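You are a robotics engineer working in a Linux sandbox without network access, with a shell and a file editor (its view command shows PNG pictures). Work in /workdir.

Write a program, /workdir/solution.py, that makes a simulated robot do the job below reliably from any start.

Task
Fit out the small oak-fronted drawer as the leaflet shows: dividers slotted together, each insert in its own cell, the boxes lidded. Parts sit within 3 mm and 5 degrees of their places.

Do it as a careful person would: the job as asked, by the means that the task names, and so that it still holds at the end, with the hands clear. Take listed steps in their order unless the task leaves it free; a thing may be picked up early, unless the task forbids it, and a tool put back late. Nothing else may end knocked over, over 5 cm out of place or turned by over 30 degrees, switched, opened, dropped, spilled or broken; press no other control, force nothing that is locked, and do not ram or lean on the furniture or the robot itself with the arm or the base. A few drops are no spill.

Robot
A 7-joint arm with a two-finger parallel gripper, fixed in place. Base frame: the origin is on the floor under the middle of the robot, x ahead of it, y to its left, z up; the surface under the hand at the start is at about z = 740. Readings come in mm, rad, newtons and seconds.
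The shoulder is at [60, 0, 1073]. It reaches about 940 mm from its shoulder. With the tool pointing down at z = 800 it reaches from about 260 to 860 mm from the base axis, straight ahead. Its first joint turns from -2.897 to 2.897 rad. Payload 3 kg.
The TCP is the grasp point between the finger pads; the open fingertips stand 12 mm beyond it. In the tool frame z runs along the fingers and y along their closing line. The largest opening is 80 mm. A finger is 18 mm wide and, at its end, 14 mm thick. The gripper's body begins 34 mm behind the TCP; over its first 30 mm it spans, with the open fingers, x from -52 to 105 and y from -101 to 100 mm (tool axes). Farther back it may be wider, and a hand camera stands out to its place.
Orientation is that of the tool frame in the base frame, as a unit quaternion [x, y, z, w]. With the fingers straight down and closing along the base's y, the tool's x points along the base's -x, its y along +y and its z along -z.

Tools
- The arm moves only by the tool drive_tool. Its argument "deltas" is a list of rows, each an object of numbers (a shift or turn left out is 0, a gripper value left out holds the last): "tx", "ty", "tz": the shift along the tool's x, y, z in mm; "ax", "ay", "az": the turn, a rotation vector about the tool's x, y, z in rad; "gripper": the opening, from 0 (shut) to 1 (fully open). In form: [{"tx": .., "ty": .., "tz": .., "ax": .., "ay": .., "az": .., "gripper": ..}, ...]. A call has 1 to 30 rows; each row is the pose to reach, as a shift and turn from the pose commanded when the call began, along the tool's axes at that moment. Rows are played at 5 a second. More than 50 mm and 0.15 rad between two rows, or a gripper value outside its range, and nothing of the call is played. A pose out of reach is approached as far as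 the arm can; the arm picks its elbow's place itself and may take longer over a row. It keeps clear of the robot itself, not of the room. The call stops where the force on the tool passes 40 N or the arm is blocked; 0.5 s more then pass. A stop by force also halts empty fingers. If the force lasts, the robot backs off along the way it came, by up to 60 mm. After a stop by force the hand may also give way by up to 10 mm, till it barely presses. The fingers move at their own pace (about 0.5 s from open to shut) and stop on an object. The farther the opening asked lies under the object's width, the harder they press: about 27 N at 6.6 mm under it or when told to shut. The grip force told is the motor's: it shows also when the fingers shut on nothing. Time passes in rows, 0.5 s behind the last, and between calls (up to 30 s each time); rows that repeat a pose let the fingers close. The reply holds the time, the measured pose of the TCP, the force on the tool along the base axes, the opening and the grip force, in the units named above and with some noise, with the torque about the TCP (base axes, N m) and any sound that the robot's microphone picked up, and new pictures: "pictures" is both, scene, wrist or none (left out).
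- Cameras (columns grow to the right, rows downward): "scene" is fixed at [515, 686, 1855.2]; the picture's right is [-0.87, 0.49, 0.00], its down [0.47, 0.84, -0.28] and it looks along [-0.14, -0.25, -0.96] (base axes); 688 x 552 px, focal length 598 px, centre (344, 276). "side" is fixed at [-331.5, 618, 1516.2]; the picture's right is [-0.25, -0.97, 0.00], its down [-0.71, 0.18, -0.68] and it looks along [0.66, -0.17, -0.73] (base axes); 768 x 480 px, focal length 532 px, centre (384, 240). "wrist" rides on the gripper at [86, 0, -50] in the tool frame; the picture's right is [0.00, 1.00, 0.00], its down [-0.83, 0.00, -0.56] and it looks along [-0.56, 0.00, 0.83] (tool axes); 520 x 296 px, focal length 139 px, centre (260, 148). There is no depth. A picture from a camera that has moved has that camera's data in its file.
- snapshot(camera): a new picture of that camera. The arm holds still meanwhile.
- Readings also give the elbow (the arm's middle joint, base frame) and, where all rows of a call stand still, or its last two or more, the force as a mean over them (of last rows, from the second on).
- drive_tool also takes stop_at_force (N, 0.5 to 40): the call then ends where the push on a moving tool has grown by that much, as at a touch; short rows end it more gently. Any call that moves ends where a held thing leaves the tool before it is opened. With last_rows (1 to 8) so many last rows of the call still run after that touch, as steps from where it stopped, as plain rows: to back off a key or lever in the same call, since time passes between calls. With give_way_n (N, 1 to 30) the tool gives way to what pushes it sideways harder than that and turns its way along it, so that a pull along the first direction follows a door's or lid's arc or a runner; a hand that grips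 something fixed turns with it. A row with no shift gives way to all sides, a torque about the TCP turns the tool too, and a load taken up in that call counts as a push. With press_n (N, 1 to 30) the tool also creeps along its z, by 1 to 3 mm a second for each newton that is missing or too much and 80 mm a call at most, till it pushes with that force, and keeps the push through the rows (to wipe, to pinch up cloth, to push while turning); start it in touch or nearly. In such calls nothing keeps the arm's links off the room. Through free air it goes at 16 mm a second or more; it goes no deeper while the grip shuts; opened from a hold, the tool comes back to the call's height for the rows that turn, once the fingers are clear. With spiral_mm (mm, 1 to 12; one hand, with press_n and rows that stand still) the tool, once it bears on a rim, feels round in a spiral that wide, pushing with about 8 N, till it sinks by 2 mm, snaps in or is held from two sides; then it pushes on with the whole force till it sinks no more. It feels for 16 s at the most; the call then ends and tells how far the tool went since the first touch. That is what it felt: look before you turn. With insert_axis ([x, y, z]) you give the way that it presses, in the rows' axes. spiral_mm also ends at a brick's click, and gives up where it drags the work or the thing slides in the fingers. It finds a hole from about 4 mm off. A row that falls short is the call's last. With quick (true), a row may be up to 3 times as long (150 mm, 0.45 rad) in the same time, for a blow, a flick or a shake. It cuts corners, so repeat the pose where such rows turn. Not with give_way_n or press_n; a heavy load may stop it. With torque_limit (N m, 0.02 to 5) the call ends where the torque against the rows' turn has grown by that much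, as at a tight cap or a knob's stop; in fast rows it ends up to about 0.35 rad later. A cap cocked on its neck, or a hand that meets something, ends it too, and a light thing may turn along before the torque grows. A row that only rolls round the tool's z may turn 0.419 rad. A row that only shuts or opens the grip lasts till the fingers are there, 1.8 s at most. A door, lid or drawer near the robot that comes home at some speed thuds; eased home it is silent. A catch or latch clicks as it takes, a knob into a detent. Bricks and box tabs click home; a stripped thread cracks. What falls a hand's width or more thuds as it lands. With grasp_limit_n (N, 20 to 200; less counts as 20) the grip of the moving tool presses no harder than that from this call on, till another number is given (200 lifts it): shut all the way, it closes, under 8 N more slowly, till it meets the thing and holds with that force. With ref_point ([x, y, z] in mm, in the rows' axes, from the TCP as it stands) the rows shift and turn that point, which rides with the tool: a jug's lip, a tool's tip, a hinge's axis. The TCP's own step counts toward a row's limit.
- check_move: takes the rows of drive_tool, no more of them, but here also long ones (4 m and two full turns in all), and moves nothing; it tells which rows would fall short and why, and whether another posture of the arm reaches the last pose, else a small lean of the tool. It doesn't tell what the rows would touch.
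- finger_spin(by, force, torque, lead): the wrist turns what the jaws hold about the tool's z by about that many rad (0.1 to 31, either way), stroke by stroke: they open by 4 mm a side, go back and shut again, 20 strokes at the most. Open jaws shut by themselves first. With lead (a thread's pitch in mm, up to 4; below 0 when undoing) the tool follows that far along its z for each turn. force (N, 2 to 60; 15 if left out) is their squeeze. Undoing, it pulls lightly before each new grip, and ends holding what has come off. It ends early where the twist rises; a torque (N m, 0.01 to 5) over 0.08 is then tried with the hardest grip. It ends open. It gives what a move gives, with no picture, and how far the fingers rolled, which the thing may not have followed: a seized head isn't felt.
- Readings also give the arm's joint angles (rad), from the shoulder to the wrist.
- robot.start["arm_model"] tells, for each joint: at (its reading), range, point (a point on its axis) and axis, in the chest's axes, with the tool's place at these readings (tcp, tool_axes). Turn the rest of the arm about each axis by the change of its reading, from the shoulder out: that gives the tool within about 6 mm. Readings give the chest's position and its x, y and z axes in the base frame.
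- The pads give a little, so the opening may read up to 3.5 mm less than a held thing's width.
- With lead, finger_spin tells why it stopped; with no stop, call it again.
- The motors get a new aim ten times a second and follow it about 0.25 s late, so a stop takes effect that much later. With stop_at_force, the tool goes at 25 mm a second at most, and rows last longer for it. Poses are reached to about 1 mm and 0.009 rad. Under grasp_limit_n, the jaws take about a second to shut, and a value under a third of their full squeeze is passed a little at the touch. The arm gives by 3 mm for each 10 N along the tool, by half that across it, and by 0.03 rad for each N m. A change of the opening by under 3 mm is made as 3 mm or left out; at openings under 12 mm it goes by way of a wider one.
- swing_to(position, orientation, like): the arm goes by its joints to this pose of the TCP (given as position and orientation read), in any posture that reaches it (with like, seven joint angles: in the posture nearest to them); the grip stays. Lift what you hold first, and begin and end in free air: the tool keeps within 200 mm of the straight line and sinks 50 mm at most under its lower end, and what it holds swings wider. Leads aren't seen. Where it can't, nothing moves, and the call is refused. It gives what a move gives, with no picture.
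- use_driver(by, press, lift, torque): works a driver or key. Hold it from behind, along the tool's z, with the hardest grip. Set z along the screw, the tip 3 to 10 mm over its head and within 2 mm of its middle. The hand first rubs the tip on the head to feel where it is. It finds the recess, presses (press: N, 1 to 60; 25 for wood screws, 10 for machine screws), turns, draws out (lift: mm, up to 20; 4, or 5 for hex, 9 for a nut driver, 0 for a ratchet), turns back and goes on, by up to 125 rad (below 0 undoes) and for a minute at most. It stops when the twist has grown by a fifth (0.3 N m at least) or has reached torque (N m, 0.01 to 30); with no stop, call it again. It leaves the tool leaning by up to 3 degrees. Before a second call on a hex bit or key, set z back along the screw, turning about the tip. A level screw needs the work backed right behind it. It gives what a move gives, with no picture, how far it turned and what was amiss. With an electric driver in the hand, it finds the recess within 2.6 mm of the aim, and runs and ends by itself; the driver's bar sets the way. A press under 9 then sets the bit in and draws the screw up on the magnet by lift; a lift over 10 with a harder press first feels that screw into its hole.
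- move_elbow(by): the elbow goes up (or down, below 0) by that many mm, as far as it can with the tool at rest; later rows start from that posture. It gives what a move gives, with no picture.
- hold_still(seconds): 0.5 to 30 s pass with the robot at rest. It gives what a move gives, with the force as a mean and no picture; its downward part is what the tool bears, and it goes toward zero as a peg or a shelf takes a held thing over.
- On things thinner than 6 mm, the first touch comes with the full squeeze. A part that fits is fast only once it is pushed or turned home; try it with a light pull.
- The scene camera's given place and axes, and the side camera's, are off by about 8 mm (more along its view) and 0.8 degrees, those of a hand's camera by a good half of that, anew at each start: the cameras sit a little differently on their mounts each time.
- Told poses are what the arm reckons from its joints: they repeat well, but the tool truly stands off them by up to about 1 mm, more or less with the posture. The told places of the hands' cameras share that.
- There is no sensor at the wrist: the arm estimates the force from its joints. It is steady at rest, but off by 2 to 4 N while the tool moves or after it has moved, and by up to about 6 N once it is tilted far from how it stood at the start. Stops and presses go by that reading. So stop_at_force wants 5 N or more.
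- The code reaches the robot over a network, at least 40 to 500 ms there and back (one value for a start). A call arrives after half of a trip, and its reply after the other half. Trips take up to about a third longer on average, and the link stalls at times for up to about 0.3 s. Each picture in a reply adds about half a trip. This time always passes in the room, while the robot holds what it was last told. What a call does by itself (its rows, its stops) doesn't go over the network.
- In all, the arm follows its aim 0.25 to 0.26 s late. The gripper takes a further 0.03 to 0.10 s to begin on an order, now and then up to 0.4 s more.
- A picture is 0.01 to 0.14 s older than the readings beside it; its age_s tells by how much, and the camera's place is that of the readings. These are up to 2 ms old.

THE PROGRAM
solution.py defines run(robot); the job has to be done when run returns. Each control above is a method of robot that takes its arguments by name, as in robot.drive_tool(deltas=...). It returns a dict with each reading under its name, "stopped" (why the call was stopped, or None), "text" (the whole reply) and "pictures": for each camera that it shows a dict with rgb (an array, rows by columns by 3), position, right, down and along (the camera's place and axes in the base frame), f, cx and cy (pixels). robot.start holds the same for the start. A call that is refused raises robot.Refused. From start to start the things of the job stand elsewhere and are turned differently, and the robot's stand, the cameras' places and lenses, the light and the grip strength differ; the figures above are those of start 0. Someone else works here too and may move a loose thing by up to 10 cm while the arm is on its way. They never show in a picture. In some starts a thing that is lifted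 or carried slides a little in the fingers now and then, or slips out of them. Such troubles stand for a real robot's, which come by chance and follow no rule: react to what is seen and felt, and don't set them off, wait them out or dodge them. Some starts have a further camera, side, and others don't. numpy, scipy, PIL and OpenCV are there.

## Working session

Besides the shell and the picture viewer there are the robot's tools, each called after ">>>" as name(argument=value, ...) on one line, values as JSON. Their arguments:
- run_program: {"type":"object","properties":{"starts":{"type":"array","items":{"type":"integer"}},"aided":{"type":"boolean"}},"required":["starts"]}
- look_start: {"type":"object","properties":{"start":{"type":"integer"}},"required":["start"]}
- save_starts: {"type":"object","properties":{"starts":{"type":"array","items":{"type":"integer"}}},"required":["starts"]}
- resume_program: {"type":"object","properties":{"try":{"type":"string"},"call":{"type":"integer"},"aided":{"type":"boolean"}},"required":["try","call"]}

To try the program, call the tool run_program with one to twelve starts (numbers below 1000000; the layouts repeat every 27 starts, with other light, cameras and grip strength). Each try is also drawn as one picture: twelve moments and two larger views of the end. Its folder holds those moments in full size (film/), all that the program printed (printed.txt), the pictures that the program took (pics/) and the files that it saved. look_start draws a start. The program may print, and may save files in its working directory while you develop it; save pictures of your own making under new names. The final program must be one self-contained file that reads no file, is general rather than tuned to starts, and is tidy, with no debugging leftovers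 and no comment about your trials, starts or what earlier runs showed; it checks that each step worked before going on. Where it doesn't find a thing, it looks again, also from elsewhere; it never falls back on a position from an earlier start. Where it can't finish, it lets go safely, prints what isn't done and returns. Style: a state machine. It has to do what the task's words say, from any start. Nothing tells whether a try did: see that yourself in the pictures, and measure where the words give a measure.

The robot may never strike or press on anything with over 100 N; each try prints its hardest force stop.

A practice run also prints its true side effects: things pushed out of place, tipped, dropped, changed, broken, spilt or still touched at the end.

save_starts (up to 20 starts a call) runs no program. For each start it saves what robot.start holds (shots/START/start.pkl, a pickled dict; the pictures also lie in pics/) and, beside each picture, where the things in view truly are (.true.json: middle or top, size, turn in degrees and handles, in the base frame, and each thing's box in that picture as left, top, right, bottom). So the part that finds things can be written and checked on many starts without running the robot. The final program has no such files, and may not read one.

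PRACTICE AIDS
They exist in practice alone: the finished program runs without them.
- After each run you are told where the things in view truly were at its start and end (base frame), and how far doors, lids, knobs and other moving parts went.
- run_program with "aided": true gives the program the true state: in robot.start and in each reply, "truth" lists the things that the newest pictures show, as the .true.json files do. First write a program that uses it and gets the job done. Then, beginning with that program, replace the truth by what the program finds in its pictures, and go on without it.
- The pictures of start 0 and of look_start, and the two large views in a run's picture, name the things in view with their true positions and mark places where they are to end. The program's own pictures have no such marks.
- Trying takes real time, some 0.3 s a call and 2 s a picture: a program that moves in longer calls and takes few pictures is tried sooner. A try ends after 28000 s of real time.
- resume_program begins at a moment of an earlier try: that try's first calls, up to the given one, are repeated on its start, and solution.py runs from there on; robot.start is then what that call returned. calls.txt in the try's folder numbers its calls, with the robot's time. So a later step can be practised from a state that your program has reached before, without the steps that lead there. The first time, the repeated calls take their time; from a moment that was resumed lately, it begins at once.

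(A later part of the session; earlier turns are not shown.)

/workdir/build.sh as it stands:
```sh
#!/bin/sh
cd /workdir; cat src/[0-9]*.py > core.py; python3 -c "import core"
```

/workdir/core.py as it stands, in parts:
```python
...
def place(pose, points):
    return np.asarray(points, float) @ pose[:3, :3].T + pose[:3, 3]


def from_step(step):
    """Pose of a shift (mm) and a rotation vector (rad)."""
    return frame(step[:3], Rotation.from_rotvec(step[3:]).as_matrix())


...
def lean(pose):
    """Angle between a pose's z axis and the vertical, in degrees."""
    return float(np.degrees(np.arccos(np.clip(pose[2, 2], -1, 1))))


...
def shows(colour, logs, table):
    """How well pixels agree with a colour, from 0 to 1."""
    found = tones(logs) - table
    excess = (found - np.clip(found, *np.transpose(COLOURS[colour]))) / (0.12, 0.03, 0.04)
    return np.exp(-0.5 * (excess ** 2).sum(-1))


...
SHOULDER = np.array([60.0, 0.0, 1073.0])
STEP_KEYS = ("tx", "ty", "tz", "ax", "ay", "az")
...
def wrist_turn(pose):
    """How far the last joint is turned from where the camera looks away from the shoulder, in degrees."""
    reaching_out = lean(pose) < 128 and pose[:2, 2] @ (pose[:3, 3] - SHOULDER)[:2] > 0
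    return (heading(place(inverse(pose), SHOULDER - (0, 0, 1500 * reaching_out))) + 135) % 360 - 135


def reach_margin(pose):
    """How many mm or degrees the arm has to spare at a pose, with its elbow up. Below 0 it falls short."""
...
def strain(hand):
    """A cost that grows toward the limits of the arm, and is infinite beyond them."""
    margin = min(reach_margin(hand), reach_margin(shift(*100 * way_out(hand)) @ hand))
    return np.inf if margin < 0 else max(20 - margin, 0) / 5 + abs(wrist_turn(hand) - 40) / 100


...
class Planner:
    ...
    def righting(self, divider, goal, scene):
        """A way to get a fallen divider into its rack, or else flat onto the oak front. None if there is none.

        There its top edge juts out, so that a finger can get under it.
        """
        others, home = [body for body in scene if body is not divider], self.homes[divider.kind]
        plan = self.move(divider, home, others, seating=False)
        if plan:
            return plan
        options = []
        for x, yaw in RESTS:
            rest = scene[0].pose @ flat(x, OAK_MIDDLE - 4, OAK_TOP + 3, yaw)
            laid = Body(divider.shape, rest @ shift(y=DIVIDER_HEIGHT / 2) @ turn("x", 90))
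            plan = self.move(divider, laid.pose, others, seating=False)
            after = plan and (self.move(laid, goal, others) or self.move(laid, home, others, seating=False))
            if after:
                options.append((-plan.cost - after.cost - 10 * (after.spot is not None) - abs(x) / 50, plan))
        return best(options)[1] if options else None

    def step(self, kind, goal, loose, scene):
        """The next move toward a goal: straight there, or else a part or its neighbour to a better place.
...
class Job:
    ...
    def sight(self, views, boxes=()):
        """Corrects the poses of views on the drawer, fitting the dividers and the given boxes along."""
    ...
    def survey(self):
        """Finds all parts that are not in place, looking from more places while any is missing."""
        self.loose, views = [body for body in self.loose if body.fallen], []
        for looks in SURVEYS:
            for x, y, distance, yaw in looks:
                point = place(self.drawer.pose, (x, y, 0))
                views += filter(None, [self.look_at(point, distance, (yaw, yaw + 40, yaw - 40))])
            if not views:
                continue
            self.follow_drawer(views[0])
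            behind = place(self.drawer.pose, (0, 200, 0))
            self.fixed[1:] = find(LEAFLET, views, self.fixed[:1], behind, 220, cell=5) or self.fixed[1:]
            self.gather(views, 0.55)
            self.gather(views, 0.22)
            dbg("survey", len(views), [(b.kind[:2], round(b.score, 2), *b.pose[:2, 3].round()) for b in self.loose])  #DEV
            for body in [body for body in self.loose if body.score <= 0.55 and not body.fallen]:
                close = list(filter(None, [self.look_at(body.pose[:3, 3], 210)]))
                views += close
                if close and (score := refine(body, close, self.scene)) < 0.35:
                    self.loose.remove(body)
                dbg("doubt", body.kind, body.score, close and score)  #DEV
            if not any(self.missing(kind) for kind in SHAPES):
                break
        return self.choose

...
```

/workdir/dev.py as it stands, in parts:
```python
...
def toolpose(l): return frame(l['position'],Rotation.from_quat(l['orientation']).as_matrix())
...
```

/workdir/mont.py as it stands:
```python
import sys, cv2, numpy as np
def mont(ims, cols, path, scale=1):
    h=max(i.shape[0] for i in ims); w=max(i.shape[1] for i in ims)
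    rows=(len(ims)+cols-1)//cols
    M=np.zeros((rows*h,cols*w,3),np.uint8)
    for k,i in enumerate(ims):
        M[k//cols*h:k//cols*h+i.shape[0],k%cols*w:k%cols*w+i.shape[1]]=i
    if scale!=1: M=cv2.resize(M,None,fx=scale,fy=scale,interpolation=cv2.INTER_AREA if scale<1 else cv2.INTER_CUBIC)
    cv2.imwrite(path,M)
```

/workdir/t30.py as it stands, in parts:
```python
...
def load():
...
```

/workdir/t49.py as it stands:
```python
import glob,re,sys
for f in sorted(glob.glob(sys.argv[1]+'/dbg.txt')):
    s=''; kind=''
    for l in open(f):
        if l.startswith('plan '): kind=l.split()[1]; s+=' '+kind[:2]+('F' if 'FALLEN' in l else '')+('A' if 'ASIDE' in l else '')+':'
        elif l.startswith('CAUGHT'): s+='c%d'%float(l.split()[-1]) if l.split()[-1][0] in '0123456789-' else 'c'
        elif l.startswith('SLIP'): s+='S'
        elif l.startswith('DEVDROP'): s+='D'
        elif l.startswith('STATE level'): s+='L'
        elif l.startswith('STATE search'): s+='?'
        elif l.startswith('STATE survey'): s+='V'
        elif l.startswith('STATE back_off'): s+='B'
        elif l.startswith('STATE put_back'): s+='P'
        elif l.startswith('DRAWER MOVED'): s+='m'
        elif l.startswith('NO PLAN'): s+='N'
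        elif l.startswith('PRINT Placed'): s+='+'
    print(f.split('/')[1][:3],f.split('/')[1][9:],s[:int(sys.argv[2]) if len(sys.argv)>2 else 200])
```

```bash
cd /workdir && cat > t55.py <<'E'
from dev import *
L=pickle.load(open('runs/020_start108/log.pkl','rb'))
for c in (45,46,48):
    P=toolpose(L[c-1][2]); rows=[P@from_step(np.array([w[x] for x in STEP_KEYS])) for w in L[c][1]['deltas']]
    print(c,len(rows),L[c][2]['text'].split('\n')[-1][:200],np.round(L[c][2]['joint angles'],2))
    for i,r in list(enumerate(rows,1))[::3]:
        hub=place(r,(0,0,-207))-SHOULDER; print('  ',i,r[:3,3].round(),'lean',round(180-lean(r)),'hub',np.hypot(*hub[:2]).round(),hub[2].round(),'turn',round(wrist_turn(r)),'m',round(reach_margin(r)))
print(L[0][2]['arm_model'])
E
python3 t55.py | cut -c1-900
```

```text
45 30 chest axes: [[1.0, 0.0, 0.0], [0.0, 1.0, 0.0], [0.0, 0.0, 1.0]] [ 0.92 -0.18  0.16  2.78  1.83  0.55 -0.96]
   1 [276. 417. 894.] lean 12 hub 429.0 23.0 turn 163 m 37
   4 [271. 413. 896.] lean 11 hub 448.0 27.0 turn 139 m 61
   7 [266. 409. 899.] lean 12 hub 475.0 29.0 turn 118 m 82
   10 [262. 405. 902.] lean 15 hub 500.0 29.0 turn 98 m 102
   13 [257. 401. 905.] lean 19 hub 516.0 28.0 turn 79 m 84
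   16 [252. 397. 908.] lean 24 hub 516.0 24.0 turn 59 m 76
   19 [247. 393. 911.] lean 29 hub 499.0 20.0 turn 40 m 83
   22 [242. 389. 914.] lean 34 hub 464.0 13.0 turn 23 m 105
   25 [237. 385. 917.] lean 39 hub 413.0 6.0 turn 8 m 113
   28 [233. 381. 920.] lean 44 hub 351.0 -3.0 turn -6 m 96
46 14 chest axes: [[1.0, 0.0, -0.0001], [0.0, 1.0, 0.0], [0.0001, 0.0, 1.0]] [ 0.12 -0.59  1.31  2.84  2.84  0.5  -0.87]
   1 [228. 377. 923.] lean 49 hub 289.0 -14.0 turn -23 m 34
   4 [223. 373. 926.] lean 54 hub 242.0 -25.0 turn -79 m -13
   7 [218. 369. 929.] lean 59 hub 234.0 -38.0 turn -85 m -21
   10 [213. 365. 932.] lean 64 hub 272.0 -51.0 turn -91 m 14
   13 [212. 364. 888.] lean 66 hub 291.0 -101.0 turn -93 m 12
48 30 chest axes: [[1.0, 0.0, 0.0], [0.0, 1.0, 0.0], [0.0, 0.0, 1.0]] [ 0.07 -0.57  1.33  2.7   0.12  0.68 -0.16]
   1 [221. 372. 928.] lean 56 hub 234.0 -29.0 turn -82 m -21
   4 [221. 370. 928.] lean 42 hub 272.0 8.0 turn -52 m 17
   7 [221. 368. 929.] lean 29 hub 322.0 37.0 turn -40 m 65
   10 [220. 367. 929.] lean 15 hub 369.0 56.0 turn -30 m 75
   13 [220. 365. 930.] lean 3 hub 402.0 64.0 turn -19 m 86
   16 [220. 363. 931.] lean 12 hub 416.0 60.0 turn -8 m 97
   19 [220. 361. 931.] lean 26 hub 409.0 45.0 turn 3 m 108
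   22 [220. 359. 932.] lean 39 hub 382.0 20.0 turn 10 m 115
   25 [220. 358. 932.] lean 53 hub 338.0 -15.0 turn 85 m 83
   28 [219. 356. 933.] lean 66 hub 283.0 -56.0 turn 88 m 28
{'at': [0.32184, -0.63652, 0.02409, 2.59042, 0.01518, 1.18717, 0.33493], 'range': [[-2.86234, 2.86234], [-1.72788, 1.72788], [-2.86234, 2.86234], [0.10472, 3.03687], [-2.86234, 2.86234], [-0.57596, 3.12414], [-3.64774, 2.07694]], 'point': [[60.0, 0.0, 0.0], [60.0, 0.0, 0.0], [-118.2, -59.4, 254.1], [-55.9, -36.5, 303.1], [309.1, 92.0, 236.0], [309.1, 92.0, 236.0], [392.3, 121.0, 129.1]], 'axis': [[0.0, 0.0, 1.0], [-0.3163, 0.9486, 0.0], [-0.5638, -0.188, 0.8042], [-0.3346, 0.9423, -0.0143], [0.8757, 0.3053, -0.374], [-0.3293, 0.9442, -0.0002], [0.0004, 0.0, -1.0]], 'slides': [False, False, False, False, False, False, False], 'tcp': [392.3, 121.0, 29.1], 'tool_axes': [[-1.0, -0.0005, -0.0004], [-0.0005, 1.0, 0.0], [0.0004, 0.0, -1.0]]}
```

```bash
cd /workdir && sed -i 's|max(20 - margin, 0) / 5 + abs(wrist_turn|max(30 - margin, 0) / 4 + abs(wrist_turn|; s|- 10 \* (after.spot is not None) - abs(x) / 50, plan|- 10 * (after.spot is not None) - abs(yaw) / 70, plan|' src/60_plan.py && ./build.sh && printf "import sys; sys.path.insert(0,'/workdir')\nfrom devrun import run\n" > solution.py && rm -rf src028 && cp -r src src028 && cp core.py core028.py
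```

```text
(no output)
```

>>> run_program(starts=[200,201,202,203,204,205,206,207,208,209,210,211])

```text
start 200: the program ran to its end; ended at 764 s after 257 calls; force stops 0; side effects: none; picture: runs/028_start200/film.png
truly, at the start (base frame, mm): long divider middle [108.0, 599.0, 766.0], turned 45.0 degrees; long divider middle [197.0, 510.0, 766.0], turned 45.0 degrees; short divider middle [79.0, 629.0, 766.0], turned 45.0 degrees; short divider middle [138.0, 569.0, 766.0], turned 45.0 degrees; short divider middle [168.0, 539.0, 766.0], turned 45.0 degrees; walnut box middle [530.0, 192.0, 768.0], turned 139.0 degrees; walnut lid middle [440.0, 67.0, 754.0], turned -22.0 degrees; walnut box middle [721.0, 328.0, 768.0], turned 71.0 degrees; walnut lid middle [651.0, 134.0, 754.0], turned -84.0 degrees; walnut box middle [654.0, -83.0, 768.0], turned 95.0 degrees; walnut lid middle [515.0, -3.0, 754.0], turned -56.0 degrees; steel brush cup middle [439.0, 523.0, 783.0], turned -152.0 degrees; cherry lipstick block middle [781.0, 204.0, 774.0], turned 48.0 degrees; steel brush cup middle [785.0, 80.0, 783.0], turned -145.0 degrees; cherry lipstick block middle [593.0, 41.0, 774.0], turned -42.0 degrees; black ring stand middle [589.0, 278.0, 776.0], turned -52.0 degrees
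truly, at the end (base frame, mm): long divider middle [338.0, 337.0, 768.0], turned 135.0 degrees; long divider middle [385.0, 384.0, 768.0], turned 135.0 degrees; short divider middle [408.0, 314.0, 768.0], turned 45.0 degrees; short divider middle [315.0, 407.0, 768.0], turned -135.0 degrees; short divider middle [361.0, 361.0, 768.0], turned -135.0 degrees; walnut box middle [337.0, 290.0, 776.0], turned 135.0 degrees; walnut lid middle [337.0, 290.0, 811.0], turned 45.0 degrees; walnut box middle [432.0, 290.0, 776.0], turned 134.0 degrees; walnut lid middle [432.0, 290.0, 811.0], turned -45.0 degrees; walnut box middle [339.0, 384.0, 776.0], turned -135.0 degrees; walnut lid middle [339.0, 384.0, 811.0], turned -45.0 degrees; steel brush cup middle [338.0, 477.0, 791.0], turned -135.0 degrees; cherry lipstick block middle [432.0, 384.0, 782.0], turned 45.0 degrees; steel brush cup middle [478.0, 337.0, 791.0], turned -106.0 degrees; cherry lipstick block middle [385.0, 430.0, 782.0], turned 45.0 degrees; black ring stand middle [245.0, 383.0, 784.0], turned 45.0 degrees
The drawer is fitted out.
cpu 94 calls 258

start 201: the program ran to its end; ended at 772 s after 320 calls; force stops 0; side effects: none; picture: runs/028_start201/film.png
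truly, at the start (base frame, mm): long divider middle [108.0, 740.0, 766.0], turned 45.0 degrees; long divider middle [197.0, 651.0, 766.0], turned 45.0 degrees; short divider middle [79.0, 770.0, 766.0], turned 45.0 degrees; short divider middle [138.0, 711.0, 766.0], turned 45.0 degrees; short divider middle [168.0, 681.0, 766.0], turned 45.0 degrees; walnut box middle [570.0, 241.0, 768.0], turned 53.0 degrees; walnut lid middle [417.0, 265.0, 754.0], turned -40.0 degrees; walnut box middle [626.0, 37.0, 768.0], turned 154.0 degrees; walnut lid middle [484.0, 191.0, 754.0], turned -123.0 degrees; walnut box middle [753.0, 186.0, 768.0], turned 4.0 degrees; walnut lid middle [509.0, 93.0, 754.0], turned 62.0 degrees; steel brush cup middle [709.0, 470.0, 783.0], turned 141.0 degrees; cherry lipstick block middle [540.0, 375.0, 774.0], turned -61.0 degrees; steel brush cup middle [603.0, 488.0, 783.0], turned 50.0 degrees; cherry lipstick block middle [682.0, 286.0, 774.0], turned 155.0 degrees; black ring stand middle [815.0, 338.0, 776.0], turned 122.0 degrees
truly, at the end (base frame, mm): long divider middle [339.0, 478.0, 768.0], turned 135.0 degrees; long divider middle [386.0, 525.0, 768.0], turned 135.0 degrees; short divider middle [409.0, 455.0, 768.0], turned -135.0 degrees; short divider middle [316.0, 548.0, 768.0], turned -135.0 degrees; short divider middle [363.0, 502.0, 768.0], turned -135.0 degrees; walnut box middle [338.0, 431.0, 776.0], turned 45.0 degrees; walnut lid middle [340.0, 525.0, 811.0], turned -44.0 degrees; walnut box middle [433.0, 431.0, 776.0], turned -135.0 degrees; walnut lid middle [338.0, 431.0, 811.0], turned -134.0 degrees; walnut box middle [340.0, 525.0, 776.0], turned 45.0 degrees; walnut lid middle [433.0, 431.0, 811.0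], turned 135.0 degrees; steel brush cup middle [479.0, 478.0, 791.0], turned 160.0 degrees; cherry lipstick block middle [387.0, 572.0, 782.0], turned -45.0 degrees; steel brush cup middle [340.0, 619.0, 791.0], turned 94.0 degrees; cherry lipstick block middle [433.0, 525.0, 782.0], turned -135.0 degrees; black ring stand middle [246.0, 525.0, 784.0], turned -135.0 degrees
The drawer is fitted out.
cpu 94 calls 321

start 202: the program ran to its end; ended at 1029 s after 364 calls; force stops 0; side effects: none; picture: runs/028_start202/film.png
truly, at the start (base frame, mm): long divider middle [214.0, 634.0, 766.0], turned 45.0 degrees; long divider middle [303.0, 545.0, 766.0], turned 45.0 degrees; short divider middle [185.0, 664.0, 766.0], turned 45.0 degrees; short divider middle [244.0, 605.0, 766.0], turned 45.0 degrees; short divider middle [274.0, 575.0, 766.0], turned 45.0 degrees; walnut box middle [764.0, 248.0, 768.0], turned 69.0 degrees; walnut lid middle [520.0, 151.0, 754.0], turned -45.0 degrees; walnut box middle [661.0, 287.0, 768.0], turned -38.0 degrees; walnut lid middle [603.0, 81.0, 754.0], turned -60.0 degrees; walnut box middle [797.0, 152.0, 768.0], turned -32.0 degrees; walnut lid middle [708.0, -61.0, 754.0], turned -28.0 degrees; steel brush cup middle [730.0, 337.0, 783.0], turned -43.0 degrees; cherry lipstick block middle [596.0, 193.0, 774.0], turned -52.0 degrees; steel brush cup middle [931.0, 234.0, 783.0], turned 109.0 degrees; cherry lipstick block middle [737.0, 50.0, 774.0], turned 20.0 degrees; black ring stand middle [889.0, 108.0, 776.0], turned 155.0 degrees
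truly, at the end (base frame, mm): long divider middle [444.0, 372.0, 768.0], turned 135.0 degrees; long divider middle [491.0, 418.0, 768.0], turned 135.0 degrees; short divider middle [514.0, 348.0, 768.0], turned 45.0 degrees; short divider middle [421.0, 442.0, 768.0], turned -135.0 degrees; short divider middle [468.0, 395.0, 768.0], turned 45.0 degrees; walnut box middle [444.0, 324.0, 776.0], turned 45.0 degrees; walnut lid middle [537.0, 324.0, 811.0], turned -45.0 degrees; walnut box middle [538.0, 324.0, 776.0], turned 45.0 degrees; walnut lid middle [444.0, 324.0, 811.0], turned -45.0 degrees; walnut box middle [445.0, 418.0, 776.0], turned 45.0 degrees; walnut lid middle [446.0, 417.0, 811.0], turned 45.0 degrees; steel brush cup middle [445.0, 512.0, 791.0], turned -13.0 degrees; cherry lipstick block middle [492.0, 465.0, 782.0], turned -45.0 degrees; steel brush cup middle [944.0, 236.0, 783.0], turned 109.0 degrees; cherry lipstick block middle [538.0, 417.0, 782.0], turned 45.0 degrees; black ring stand middle [351.0, 418.0, 784.0], turned 45.0 degrees
Cannot go on: the cup at (99, 66) was not found, reached or got in, in 8 tries
Not done: cup at (99, 66)
cpu 185 calls 365

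start 203: the program ran to its end; ended at 714 s after 261 calls; force stops 0; side effects: none; picture: runs/028_start203/film.png
truly, at the start (base frame, mm): long divider middle [38.0, 740.0, 766.0], turned 45.0 degrees; long divider middle [127.0, 651.0, 766.0], turned 45.0 degrees; short divider middle [8.0, 770.0, 766.0], turned 45.0 degrees; short divider middle [67.0, 711.0, 766.0], turned 45.0 degrees; short divider middle [97.0, 681.0, 766.0], turned 45.0 degrees; walnut box middle [671.0, 538.0, 768.0], turned 136.0 degrees; walnut lid middle [345.0, 211.0, 754.0], turned -66.0 degrees; walnut box middle [498.0, 287.0, 768.0], turned 145.0 degrees; walnut lid middle [476.0, 198.0, 754.0], turned -45.0 degrees; walnut box middle [752.0, 365.0, 768.0], turned -36.0 degrees; walnut lid middle [505.0, 80.0, 754.0], turned 94.0 degrees; steel brush cup middle [562.0, 371.0, 783.0], turned -51.0 degrees; cherry lipstick block middle [649.0, 145.0, 774.0], turned 10.0 degrees; steel brush cup middle [538.0, 551.0, 783.0], turned -29.0 degrees; cherry lipstick block middle [588.0, 221.0, 774.0], turned 87.0 degrees; black ring stand middle [386.0, 289.0, 776.0], turned 131.0 degrees
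truly, at the end (base frame, mm): long divider middle [269.0, 480.0, 768.0], turned 135.0 degrees; long divider middle [315.0, 527.0, 768.0], turned 135.0 degrees; short divider middle [339.0, 457.0, 768.0], turned -135.0 degrees; short divider middle [245.0, 550.0, 768.0], turned -135.0 degrees; short divider middle [292.0, 503.0, 768.0], turned -135.0 degrees; walnut box middle [269.0, 526.0, 776.0], turned -135.0 degrees; walnut lid middle [268.0, 432.0, 811.0], turned -45.0 degrees; walnut box middle [268.0, 432.0, 776.0], turned 135.0 degrees; walnut lid middle [362.0, 432.0, 811.0], turned -45.0 degrees; walnut box middle [362.0, 433.0, 776.0], turned 45.0 degrees; walnut lid middle [269.0, 527.0, 811.0], turned 135.0 degrees; steel brush cup middle [408.0, 481.0, 791.0], turned -40.0 degrees; cherry lipstick block middle [362.0, 527.0, 782.0], turned 45.0 degrees; steel brush cup middle [268.0, 620.0, 791.0], turned 0.0 degrees; cherry lipstick block middle [315.0, 574.0, 782.0], turned 135.0 degrees; black ring stand middle [175.0, 526.0, 784.0], turned 135.0 degrees
The drawer is fitted out.
cpu 88 calls 262

start 204: the program ran to its end; ended at 1126 s after 520 calls; force stops 0; side effects: dr short0 is still touched; picture: runs/028_start204/film.png
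truly, at the start (base frame, mm): long divider middle [285.0, 634.0, 766.0], turned 45.0 degrees; long divider middle [374.0, 545.0, 766.0], turned 45.0 degrees; short divider middle [255.0, 664.0, 766.0], turned 45.0 degrees; short divider middle [315.0, 605.0, 766.0], turned 45.0 degrees; short divider middle [344.0, 575.0, 766.0], turned 45.0 degrees; walnut box middle [702.0, 271.0, 768.0], turned -45.0 degrees; walnut lid middle [579.0, 110.0, 754.0], turned -75.0 degrees; walnut box middle [738.0, 140.0, 768.0], turned 45.0 degrees; walnut lid middle [848.0, 11.0, 754.0], turned -123.0 degrees; walnut box middle [766.0, -55.0, 768.0], turned -10.0 degrees; walnut lid middle [681.0, 55.0, 754.0], turned 0.0 degrees; steel brush cup middle [886.0, 347.0, 783.0], turned -67.0 degrees; cherry lipstick block middle [652.0, 174.0, 774.0], turned -54.0 degrees; steel brush cup middle [922.0, 211.0, 783.0], turned 175.0 degrees; cherry lipstick block middle [826.0, 158.0, 774.0], turned -48.0 degrees; black ring stand middle [809.0, 291.0, 776.0], turned -147.0 degrees
truly, at the end (base frame, mm): long divider middle [513.0, 370.0, 768.0], turned 134.0 degrees; long divider middle [566.0, 439.0, 781.0], turned 134.0 degrees; short divider middle [584.0, 347.0, 839.0], turned 44.0 degrees; short divider middle [315.0, 605.0, 766.0], turned 45.0 degrees; short divider middle [344.0, 575.0, 766.0], turned 45.0 degrees; walnut box middle [702.0, 271.0, 768.0], turned -45.0 degrees; walnut lid middle [579.0, 110.0, 754.0], turned -75.0 degrees; walnut box middle [738.0, 140.0, 768.0], turned 45.0 degrees; walnut lid middle [848.0, 11.0, 754.0], turned -123.0 degrees; walnut box middle [766.0, -55.0, 768.0], turned -10.0 degrees; walnut lid middle [681.0, 55.0, 754.0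], turned 0.0 degrees; steel brush cup middle [886.0, 347.0, 783.0], turned -67.0 degrees; cherry lipstick block middle [652.0, 174.0, 774.0], turned -54.0 degrees; steel brush cup middle [922.0, 211.0, 783.0], turned 175.0 degrees; cherry lipstick block middle [826.0, 158.0, 774.0], turned -48.0 degrees; black ring stand middle [809.0, 291.0, 776.0], turned -147.0 degrees
CAP
cpu 92 calls 521

start 205: the program ran to its end; ended at 978 s after 336 calls; force stops 0; side effects: none; picture: runs/028_start205/film.png
truly, at the start (base frame, mm): long divider middle [250.0, 599.0, 766.0], turned 45.0 degrees; long divider middle [339.0, 510.0, 766.0], turned 45.0 degrees; short divider middle [220.0, 629.0, 766.0], turned 45.0 degrees; short divider middle [279.0, 569.0, 766.0], turned 45.0 degrees; short divider middle [309.0, 539.0, 766.0], turned 45.0 degrees; walnut box middle [699.0, 213.0, 768.0], turned -45.0 degrees; walnut lid middle [478.0, 126.0, 754.0], turned -60.0 degrees; walnut box middle [844.0, 369.0, 768.0], turned 141.0 degrees; walnut lid middle [628.0, 37.0, 754.0], turned 68.0 degrees; walnut box middle [797.0, 195.0, 768.0], turned -65.0 degrees; walnut lid middle [716.0, -41.0, 754.0], turned 0.0 degrees; steel brush cup middle [912.0, 219.0, 783.0], turned -173.0 degrees; cherry lipstick block middle [618.0, 169.0, 774.0], turned 86.0 degrees; steel brush cup middle [911.0, 38.0, 783.0], turned 26.0 degrees; cherry lipstick block middle [777.0, 41.0, 774.0], turned 35.0 degrees; black ring stand middle [679.0, 454.0, 776.0], turned -137.0 degrees
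truly, at the end (base frame, mm): long divider middle [479.0, 337.0, 768.0], turned -45.0 degrees; long divider middle [526.0, 384.0, 768.0], turned 135.0 degrees; short divider middle [549.0, 314.0, 768.0], turned 45.0 degrees; short divider middle [456.0, 408.0, 768.0], turned 45.0 degrees; short divider middle [503.0, 360.0, 768.0], turned 45.0 degrees; walnut box middle [479.0, 289.0, 776.0], turned -45.0 degrees; walnut lid middle [481.0, 383.0, 811.0], turned -45.0 degrees; walnut box middle [481.0, 384.0, 776.0], turned -135.0 degrees; walnut lid middle [573.0, 290.0, 811.0], turned 135.0 degrees; walnut box middle [574.0, 290.0, 776.0], turned 45.0 degrees; walnut lid middle [479.0, 289.0, 811.0], turned 45.0 degrees; steel brush cup middle [620.0, 336.0, 791.0], turned -99.0 degrees; cherry lipstick block middle [527.0, 430.0, 782.0], turned 135.0 degrees; steel brush cup middle [479.0, 477.0, 791.0], turned 85.0 degrees; cherry lipstick block middle [573.0, 384.0, 782.0], turned 45.0 degrees; black ring stand middle [386.0, 383.0, 784.0], turned -135.0 degrees
The drawer is fitted out.
cpu 187 calls 337

start 206: the program ran to its end; ended at 796 s after 277 calls; force stops 0; side effects: none; picture: runs/028_start206/film.png
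truly, at the start (base frame, mm): long divider middle [38.0, 740.0, 766.0], turned 45.0 degrees; long divider middle [127.0, 651.0, 766.0], turned 45.0 degrees; short divider middle [8.0, 770.0, 766.0], turned 45.0 degrees; short divider middle [67.0, 711.0, 766.0], turned 45.0 degrees; short divider middle [97.0, 681.0, 766.0], turned 45.0 degrees; walnut box middle [530.0, 430.0, 768.0], turned 79.0 degrees; walnut lid middle [131.0, 408.0, 754.0], turned -42.0 degrees; walnut box middle [352.0, 245.0, 768.0], turned 120.0 degrees; walnut lid middle [591.0, 338.0, 754.0], turned 142.0 degrees; walnut box middle [659.0, 279.0, 768.0], turned 156.0 degrees; walnut lid middle [508.0, 222.0, 754.0], turned -176.0 degrees; steel brush cup middle [653.0, 458.0, 783.0], turned -4.0 degrees; cherry lipstick block middle [721.0, 201.0, 774.0], turned 179.0 degrees; steel brush cup middle [721.0, 387.0, 783.0], turned -132.0 degrees; cherry lipstick block middle [640.0, 90.0, 774.0], turned -149.0 degrees; black ring stand middle [438.0, 289.0, 776.0], turned -40.0 degrees
truly, at the end (base frame, mm): long divider middle [267.0, 479.0, 768.0], turned 135.0 degrees; long divider middle [314.0, 525.0, 768.0], turned 135.0 degrees; short divider middle [338.0, 456.0, 768.0], turned -135.0 degrees; short divider middle [244.0, 549.0, 768.0], turned -135.0 degrees; short divider middle [291.0, 502.0, 768.0], turned -135.0 degrees; walnut box middle [268.0, 526.0, 776.0], turned 45.0 degrees; walnut lid middle [268.0, 526.0, 811.0], turned 45.0 degrees; walnut box middle [267.0, 431.0, 776.0], turned 45.0 degrees; walnut lid middle [360.0, 431.0, 811.0], turned 135.0 degrees; walnut box middle [361.0, 431.0, 776.0], turned -135.0 degrees; walnut lid middle [267.0, 431.0, 811.0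], turned -135.0 degrees; steel brush cup middle [268.0, 618.0, 791.0], turned 23.0 degrees; cherry lipstick block middle [315.0, 572.0, 782.0], turned -135.0 degrees; steel brush cup middle [409.0, 478.0, 791.0], turned -99.0 degrees; cherry lipstick block middle [362.0, 525.0, 782.0], turned -45.0 degrees; black ring stand middle [174.0, 525.0, 784.0], turned 45.0 degrees
The drawer is fitted out.
cpu 112 calls 278

start 207: the program ran to its end; ended at 666 s after 281 calls; force stops 0; side effects: none; picture: runs/028_start207/film.png
truly, at the start (base frame, mm): long divider middle [108.0, 670.0, 766.0], turned 45.0 degrees; long divider middle [197.0, 581.0, 766.0], turned 45.0 degrees; short divider middle [78.0, 699.0, 766.0], turned 45.0 degrees; short divider middle [138.0, 640.0, 766.0], turned 45.0 degrees; short divider middle [168.0, 610.0, 766.0], turned 45.0 degrees; walnut box middle [631.0, 120.0, 768.0], turned 109.0 degrees; walnut lid middle [351.0, 191.0, 754.0], turned -124.0 degrees; walnut box middle [782.0, 139.0, 768.0], turned 177.0 degrees; walnut lid middle [444.0, 150.0, 754.0], turned -29.0 degrees; walnut box middle [791.0, 290.0, 768.0], turned -178.0 degrees; walnut lid middle [549.0, 51.0, 754.0], turned -65.0 degrees; steel brush cup middle [613.0, 325.0, 783.0], turned -157.0 degrees; cherry lipstick block middle [501.0, 264.0, 774.0], turned -41.0 degrees; steel brush cup middle [699.0, 380.0, 783.0], turned -92.0 degrees; cherry lipstick block middle [615.0, -22.0, 774.0], turned -103.0 degrees; black ring stand middle [555.0, 178.0, 776.0], turned -44.0 degrees
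truly, at the end (base frame, mm): long divider middle [338.0, 407.0, 768.0], turned 135.0 degrees; long divider middle [385.0, 454.0, 768.0], turned 135.0 degrees; short divider middle [408.0, 384.0, 768.0], turned 45.0 degrees; short divider middle [315.0, 477.0, 768.0], turned -135.0 degrees; short divider middle [362.0, 430.0, 768.0], turned -135.0 degrees; walnut box middle [337.0, 360.0, 776.0], turned 135.0 degrees; walnut lid middle [339.0, 452.0, 811.0], turned -136.0 degrees; walnut box middle [431.0, 359.0, 776.0], turned -135.0 degrees; walnut lid middle [338.0, 360.0, 811.0], turned 45.0 degrees; walnut box middle [339.0, 453.0, 776.0], turned -45.0 degrees; walnut lid middle [431.0, 359.0, 811.0], turned -45.0 degrees; steel brush cup middle [338.0, 547.0, 791.0], turned -117.0 degrees; cherry lipstick block middle [386.0, 500.0, 782.0], turned -45.0 degrees; steel brush cup middle [477.0, 406.0, 791.0], turned -81.0 degrees; cherry lipstick block middle [432.0, 453.0, 782.0], turned -45.0 degrees; black ring stand middle [245.0, 453.0, 784.0], turned 45.0 degrees
The drawer is fitted out.
cpu 94 calls 282

start 208: the program ran to its end; ended at 762 s after 325 calls; force stops 0; side effects: none; picture: runs/028_start208/film.png
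truly, at the start (base frame, mm): long divider middle [108.0, 740.0, 766.0], turned 45.0 degrees; long divider middle [197.0, 651.0, 766.0], turned 45.0 degrees; short divider middle [79.0, 770.0, 766.0], turned 45.0 degrees; short divider middle [138.0, 711.0, 766.0], turned 45.0 degrees; short divider middle [168.0, 681.0, 766.0], turned 45.0 degrees; walnut box middle [626.0, 453.0, 768.0], turned 117.0 degrees; walnut lid middle [491.0, 178.0, 754.0], turned 46.0 degrees; walnut box middle [332.0, 282.0, 768.0], turned -152.0 degrees; walnut lid middle [643.0, 218.0, 754.0], turned -160.0 degrees; walnut box middle [732.0, 324.0, 768.0], turned -71.0 degrees; walnut lid middle [558.0, 97.0, 754.0], turned -28.0 degrees; steel brush cup middle [733.0, 536.0, 783.0], turned 105.0 degrees; cherry lipstick block middle [417.0, 220.0, 774.0], turned -51.0 degrees; steel brush cup middle [805.0, 259.0, 783.0], turned 131.0 degrees; cherry lipstick block middle [642.0, 47.0, 774.0], turned 55.0 degrees; black ring stand middle [539.0, 245.0, 776.0], turned -50.0 degrees
truly, at the end (base frame, mm): long divider middle [339.0, 478.0, 768.0], turned 135.0 degrees; long divider middle [386.0, 525.0, 768.0], turned 135.0 degrees; short divider middle [410.0, 455.0, 768.0], turned -135.0 degrees; short divider middle [316.0, 548.0, 768.0], turned -135.0 degrees; short divider middle [363.0, 501.0, 768.0], turned -135.0 degrees; walnut box middle [339.0, 430.0, 776.0], turned 135.0 degrees; walnut lid middle [340.0, 430.0, 811.0], turned 45.0 degrees; walnut box middle [340.0, 525.0, 776.0], turned -45.0 degrees; walnut lid middle [340.0, 525.0, 811.0], turned -135.0 degrees; walnut box middle [434.0, 431.0, 776.0], turned -45.0 degrees; walnut lid middle [433.0, 431.0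, 811.0], turned 45.0 degrees; steel brush cup middle [479.0, 478.0, 791.0], turned 78.0 degrees; cherry lipstick block middle [387.0, 571.0, 782.0], turned -45.0 degrees; steel brush cup middle [340.0, 618.0, 791.0], turned 178.0 degrees; cherry lipstick block middle [434.0, 525.0, 782.0], turned 135.0 degrees; black ring stand middle [247.0, 524.0, 784.0], turned 45.0 degrees
The drawer is fitted out.
cpu 95 calls 326

start 209: the program ran to its end; ended at 784 s after 321 calls; force stops 0; side effects: none; picture: runs/028_start209/film.png
truly, at the start (base frame, mm): long divider middle [179.0, 670.0, 766.0], turned 45.0 degrees; long divider middle [268.0, 581.0, 766.0], turned 45.0 degrees; short divider middle [149.0, 699.0, 766.0], turned 45.0 degrees; short divider middle [209.0, 640.0, 766.0], turned 45.0 degrees; short divider middle [238.0, 610.0, 766.0], turned 45.0 degrees; walnut box middle [689.0, 384.0, 768.0], turned -143.0 degrees; walnut lid middle [556.0, 115.0, 754.0], turned 51.0 degrees; walnut box middle [706.0, 286.0, 768.0], turned -40.0 degrees; walnut lid middle [634.0, 47.0, 754.0], turned -91.0 degrees; walnut box middle [713.0, 138.0, 768.0], turned -102.0 degrees; walnut lid middle [717.0, -15.0, 754.0], turned 13.0 degrees; steel brush cup middle [820.0, 207.0, 783.0], turned 86.0 degrees; cherry lipstick block middle [534.0, 238.0, 774.0], turned -152.0 degrees; steel brush cup middle [828.0, 413.0, 783.0], turned 119.0 degrees; cherry lipstick block middle [810.0, 71.0, 774.0], turned -95.0 degrees; black ring stand middle [605.0, 184.0, 776.0], turned -58.0 degrees
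truly, at the end (base frame, mm): long divider middle [410.0, 410.0, 768.0], turned 135.0 degrees; long divider middle [456.0, 456.0, 768.0], turned 135.0 degrees; short divider middle [480.0, 386.0, 768.0], turned 45.0 degrees; short divider middle [387.0, 479.0, 768.0], turned -135.0 degrees; short divider middle [434.0, 433.0, 768.0], turned -135.0 degrees; walnut box middle [410.0, 362.0, 776.0], turned -135.0 degrees; walnut lid middle [505.0, 363.0, 811.0], turned 45.0 degrees; walnut box middle [411.0, 455.0, 776.0], turned -45.0 degrees; walnut lid middle [410.0, 362.0, 811.0], turned -45.0 degrees; walnut box middle [504.0, 363.0, 776.0], turned -45.0 degrees; walnut lid middle [411.0, 455.0, 811.0], turned 45.0 degrees; steel brush cup middle [410.0, 548.0, 791.0], turned 123.0 degrees; cherry lipstick block middle [457.0, 502.0, 782.0], turned -135.0 degrees; steel brush cup middle [550.0, 409.0, 791.0], turned 160.0 degrees; cherry lipstick block middle [504.0, 455.0, 782.0], turned -45.0 degrees; black ring stand middle [317.0, 455.0, 784.0], turned 45.0 degrees
The drawer is fitted out.
cpu 113 calls 322

start 210: the program ran to its end; ended at 842 s after 311 calls; force stops 0; side effects: none; picture: runs/028_start210/film.png
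truly, at the start (base frame, mm): long divider middle [250.0, 599.0, 766.0], turned 45.0 degrees; long divider middle [339.0, 510.0, 766.0], turned 45.0 degrees; short divider middle [220.0, 629.0, 766.0], turned 45.0 degrees; short divider middle [279.0, 569.0, 766.0], turned 45.0 degrees; short divider middle [309.0, 540.0, 766.0], turned 45.0 degrees; walnut box middle [798.0, 283.0, 768.0], turned -169.0 degrees; walnut lid middle [462.0, 142.0, 754.0], turned -37.0 degrees; walnut box middle [822.0, 184.0, 768.0], turned -43.0 degrees; walnut lid middle [668.0, 86.0, 754.0], turned -41.0 degrees; walnut box middle [750.0, -127.0, 768.0], turned -47.0 degrees; walnut lid middle [743.0, 29.0, 754.0], turned -95.0 degrees; steel brush cup middle [823.0, -49.0, 783.0], turned 3.0 degrees; cherry lipstick block middle [581.0, 123.0, 774.0], turned 22.0 degrees; steel brush cup middle [894.0, 14.0, 783.0], turned 59.0 degrees; cherry lipstick block middle [917.0, 119.0, 774.0], turned 152.0 degrees; black ring stand middle [676.0, 235.0, 776.0], turned -63.0 degrees
truly, at the end (base frame, mm): long divider middle [480.0, 337.0, 768.0], turned 135.0 degrees; long divider middle [526.0, 383.0, 768.0], turned 135.0 degrees; short divider middle [550.0, 313.0, 768.0], turned 45.0 degrees; short divider middle [457.0, 407.0, 768.0], turned 45.0 degrees; short divider middle [503.0, 360.0, 768.0], turned 45.0 degrees; walnut box middle [480.0, 382.0, 776.0], turned 45.0 degrees; walnut lid middle [479.0, 382.0, 811.0], turned -45.0 degrees; walnut box middle [574.0, 290.0, 776.0], turned 45.0 degrees; walnut lid middle [479.0, 291.0, 811.0], turned -45.0 degrees; walnut box middle [479.0, 290.0, 776.0], turned -45.0 degrees; walnut lid middle [574.0, 290.0, 811.0],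 turned -45.0 degrees; steel brush cup middle [480.0, 477.0, 791.0], turned 53.0 degrees; cherry lipstick block middle [527.0, 430.0, 782.0], turned 45.0 degrees; steel brush cup middle [620.0, 336.0, 791.0], turned 114.0 degrees; cherry lipstick block middle [573.0, 384.0, 782.0], turned -45.0 degrees; black ring stand middle [385.0, 383.0, 784.0], turned -45.0 degrees
The drawer is fitted out.
cpu 129 calls 312

start 211: the program ran to its end; ended at 910 s after 388 calls; force stops 0; side effects: none; picture: runs/028_start211/film.png
truly, at the start (base frame, mm): long divider middle [108.0, 740.0, 766.0], turned 45.0 degrees; long divider middle [197.0, 651.0, 766.0], turned 45.0 degrees; short divider middle [78.0, 770.0, 766.0], turned 45.0 degrees; short divider middle [138.0, 711.0, 766.0], turned 45.0 degrees; short divider middle [168.0, 681.0, 766.0], turned 45.0 degrees; walnut box middle [529.0, 366.0, 768.0], turned -25.0 degrees; walnut lid middle [406.0, 211.0, 754.0], turned 142.0 degrees; walnut box middle [645.0, 334.0, 768.0], turned -157.0 degrees; walnut lid middle [486.0, 165.0, 754.0], turned -48.0 degrees; walnut box middle [769.0, 316.0, 768.0], turned 102.0 degrees; walnut lid middle [684.0, 69.0, 754.0], turned 112.0 degrees; steel brush cup middle [625.0, 457.0, 783.0], turned -48.0 degrees; cherry lipstick block middle [545.0, 238.0, 774.0], turned 77.0 degrees; steel brush cup middle [736.0, 443.0, 783.0], turned -9.0 degrees; cherry lipstick block middle [623.0, 183.0, 774.0], turned -48.0 degrees; black ring stand middle [548.0, 70.0, 776.0], turned 85.0 degrees
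truly, at the end (base frame, mm): long divider middle [340.0, 481.0, 768.0], turned 135.0 degrees; long divider middle [387.0, 528.0, 768.0], turned 135.0 degrees; short divider middle [411.0, 458.0, 768.0], turned -134.0 degrees; short divider middle [317.0, 551.0, 768.0], turned -134.0 degrees; short divider middle [364.0, 504.0, 768.0], turned -135.0 degrees; walnut box middle [341.0, 433.0, 776.0], turned -44.0 degrees; walnut lid middle [341.0, 433.0, 811.0], turned 136.0 degrees; walnut box middle [434.0, 434.0, 776.0], turned -135.0 degrees; walnut lid middle [433.0, 434.0, 811.0], turned -45.0 degrees; walnut box middle [340.0, 526.0, 776.0], turned 135.0 degrees; walnut lid middle [341.0, 526.0, 811.0], turned 135.0 degrees; steel brush cup middle [340.0, 621.0, 791.0], turned -29.0 degrees; cherry lipstick block middle [387.0, 575.0, 782.0], turned 135.0 degrees; steel brush cup middle [480.0, 482.0, 791.0], turned 11.0 degrees; cherry lipstick block middle [434.0, 528.0, 782.0], turned -44.0 degrees; black ring stand middle [247.0, 527.0, 784.0], turned 136.0 degrees
The drawer is fitted out.
cpu 112 calls 389
```

```bash
cd /workdir && python3 t49.py 'runs/028_*' 230
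```

```text
028 200 V lo:+ lo:+ sh:+ sh:m+ sh:m+ bo:+ bo:+ bo:+ li:+ li:+ li:+ st:+ bl:+ bl:+ cu:+ cu:+
028 201 V lo:c2Lc15Lc15Lc7L+ lo:+ sh:+ sh:+ sh:+ bo:+ bo:+ bo:+ li:+ li:+ li:+ st:+ bl:+ bl:+ cu:+ cu:+
028 202 V lo:+ lo:c2L+ sh:+ sh:+ sh:+ bo:+ bo:BV bo:+ bo:+ li:+ li:+ li:?+ st:m+ bl:+ bl:+ cu:+ cu:c2c1c1c2c1c2P cu:NVNVNVNVNVNV
028 203 V lo:+ lo:+ sh:m+ sh:+ sh:+ bo:+ bo:+ bo:+ li:+ li:+ li:+ st:+ bl:+ bl:+ cu:+ cu:+
028 204 V lo:+ lo:mc7Lm+ sh:c16Lmc7Lc6LS? shF:Lc27Lc7Lc7Lc7Lc13Lc40P sh:mc40Lc7Lc14Lc7Lc7Lc8P sh:c36Lc40Lc8Lc7Lc15Lc40P sh:c41Lc41Lc7Lmc8L
028 205 V lo:S? loF:S? loFA:? loF:L+ lo:+ sh:S? sh:+ sh:+ sh:+ bo:+ bo:+ bo:+ li:+ li:BV li:+ li:+ st:+ bl:+ bl:+ cu:+ cu:+
028 206 V lo:+ lo:+ sh:+ sh:+ sh:+ bo:+ bo:+ bo: bo:+ li:+ li:+ li:+ st:+ bl:+ bl:S? bl:+ cu:+ cu:+
028 207 V lo:+ lo:+ sh:c16Lm+ sh:+ sh:+ bo:+ bo:+ bo:+ li:+ li:+ li:+ st:+ bl:+ bl:+ cu:+ cu:+
028 208 V lo:c17L+ lo:m+ sh:c-1Lc6Lc7L+ sh:+ sh:L+ bo:+ bo:+ bo:+ li:+ li:m+ li:+ st:+ bl:+ bl:+ cu:+ cu:+
028 209 V lo:+ lo:+ sh:+ sh:c3Lmc6Lc6L+ sh:+ bo:+ bo:+ bo:BV bo:+ li:+ li:+ li:+ st:+ bl:+ bl:+ cu:+ cu:+
028 210 V lo:? loF:L+ lo:+ sh:+ sh:+ sh:+ bo:+ bo:+ bo:BV bo:+ li:+ li:+ li:+ st:+ bl:+ bl:c2+ cu:+ cu:+
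028 211 V lo:+ lo:+ sh:m+ sh:+ sh:+ bo:+ bo:+ bo:+ li:+ li:+ li:+ st:S? st:c0c0c1c1c1c1P st:+ bl:+ bl:+ cu:+ cu:c37c38c38c38c38c39P cu:+
```

```bash
cd /workdir && ls -l --time-style=full-iso runs/028_*/log.pkl | awk '{print $7,$9}' | cut -c1-8,19-50; cat > final.sh <<'E'
#!/bin/sh
# builds the self-contained program
cd /workdir; ./build.sh; cat src/00_head.txt > final.py; grep -v '#DEV' core.py >> final.py; python3 -c "import final" && awk 'length>120{print FILENAME": "FNR" too long"}' final.py; wc -l final.py; python3 -m pyflakes final.py 2>/dev/null
E
chmod +x final.sh; cat > src/00_head.txt <<'E'
"""Fits out the oak-fronted drawer as its leaflet shows.

Things are found by fitting models of their edges to the wrist camera's pictures. A state machine (Job) takes the
leaflet's steps in turn: it grasps a part, measures it in the fingers and its seat in the same picture, lowers it by
touch and checks it by sight. A part that slips, catches or has been moved is found again and taken anew.
Lengths are in mm, poses are 4 x 4 matrices, and angles are in degrees unless they are part of a step.
"""
E
sed -i 's|if close and (score := refine(body, close, self.scene)) < 0.35:|if close and refine(body, close, self.scene) < 0.35:|; /dbg("doubt"/d' src/70_job.py; ./final.sh
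grep -v "pic\|^lower\|approach " runs/028_start204/dbg.txt | awk '/plan long divider at \(0, 33/{f=1} f' | cut -c1-190 | head -64
```

```text
07:44:09 runs/028_start200/log.pkl
07:44:50 runs/028_start201/log.pkl
07:49:46 runs/028_start202/log.pkl
07:43:20 runs/028_start203/log.pkl
07:54:29 runs/028_start204/log.pkl
07:48:11 runs/028_start205/log.pkl
07:44:46 runs/028_start206/log.pkl
07:43:25 runs/028_start207/log.pkl
07:45:05 runs/028_start208/log.pkl
07:45:53 runs/028_start209/log.pkl
07:46:09 runs/028_start210/log.pkl
07:48:29 runs/028_start211/log.pkl
final.py: 1553 too long
1820 final.py
plan long divider at (0, 33) [373.75 544.85 746.  ]   [18.0, 180.0, 4.2] lean 0.0 (10.03263003498627, 0.0, 0) 0.0 margin 89.7
STATE grasp 131.0 call 31
grasp 0.49 [-0.05  0.5   0.14 -0.81  3.82  2.49]
gap 6.0 [ 1.3 -0.2  0.8] 31.2
STATE carry 139.2 call 35
STATE measure 145.4 call 37
in hand 5.82 0.15 [-0.   -0.04 -0.    0.69  3.12 -1.1 ]
DRAWER MOVED 0.79 [ 0.12 -0.81  0.    0.    0.    8.01]
sight 0.79 [ 0.7  0.  -0.2 -0.3 -3.2 -1.3]
STATE thread 145.4 call 37
push 1.5 0.53
push 2.5 1.15
turned 0.42 [ -0.03  -0.43  -3.6    1.07 -10.97   1.02]
STATE withdraw 157.6 call 43
CAUGHT long divider 0 7.5
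STATE level 160.0 call 44
LEVEL 0.3 [ 1.  -0.2  3. ]
STATE measure 171.1 call 50
in hand 5.17 0.0 [ 0.   -0.07 -0.   -0.21  2.4   0.39]
DRAWER MOVED 0.79 [-0.17  0.47  0.    0.    0.   -8.58]
sight 0.79 [ 0.6  0.1 -0.3  0.  -3.  -1.3]
STATE thread 173.7 call 51
push -1.5 0.59
push -0.5 0.17
push 0.5 0.38
push 1.5 0.74
push 2.5 0.69
push 3.5 1.58
turned 1.43 [-1.42  0.2  -0.46  3.04 -0.61 -1.8 ]
in hand 5.17 0.0 [ 0.    0.    0.   -1.54  2.58  0.09]
thread 1.52 [ 0.56 -0.39 -0.35 -1.96  2.   -0.83] 0.18
STATE seat 190.7 call 62
insert 0.47 drop 0.0 [0.3 2.7 1.3] 5.5
STATE check 199.5 call 66
sight 0.8 [ 0.2  0.2 -0.4  0.4 -2.6 -1.7] [-0.4  0.4 -0.4  1.6 -1.6 -1.5]
sits long divider at (0, 33) 2 True 0.78 [-0.14  0.08 -0.24 -1.26] 0.79 0.23 [-0.1 -0.1 -0.2 -5.4 -0.  -1.3]
PRINT Placed the long divider at (0, 33).
STATE choose 203.1 call 67
plan short divider at (66, 0) [254.6  663.06 746.  ]   [28.0, 0.0, 3.8] lean 10.0 (10.03263003498627, 0.0, 0) 0.0 margin 77.74
STATE grasp 212.9 call 68
grasp 0.38 [-0.16  0.81 -0.06  0.75  1.8   3.49]
gap 5.8 [ 0.6  1.6 -1.6] 31.6
STATE carry 220.5 call 72
STATE measure 227.2 call 74
in hand 7.02 0.0 [ -0.     0.11   0.    -4.37 -36.97  -6.39]
sight 0.77 [-0.2 -0.6 -0.  -0.9  0.8  0.8]
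STATE thread 227.2 call 74
push 1.5 0.14
push 2.5 1.04
push 3.5 1.42
turned 0.99 [-0.65  0.07 -0.75 -1.76 -6.27  1.51]
in hand 8.0 0.0 [ 0.    0.06  0.   -2.34 -5.01 -0.24]
thread 1.96 [-0.49 -0.09  0.34  1.34 -1.88  0.06] 31.95
STATE withdraw 242.3 call 83
CAUGHT short divider 0 16.67
STATE level 245.5 call 84
LEVEL 0.06 [1.5 2.9 0.4]
STATE measure 256.1 call 90
in hand 6.72 0.15 [  0.    -0.08   0.    -4.76 -37.19  -0.2 ]
DRAWER MOVED 0.72 [ 0.78 -1.69 -0.    0.    0.   -4.43]
sight 0.8 [-0.7  0.1  0.   1.   2.5  0.6]
STATE thread 258.2 call 91
push -1.5 1.99
turned 0.87 [  0.52  -0.01  -4.38   0.46 -15.94  -0.51]
```

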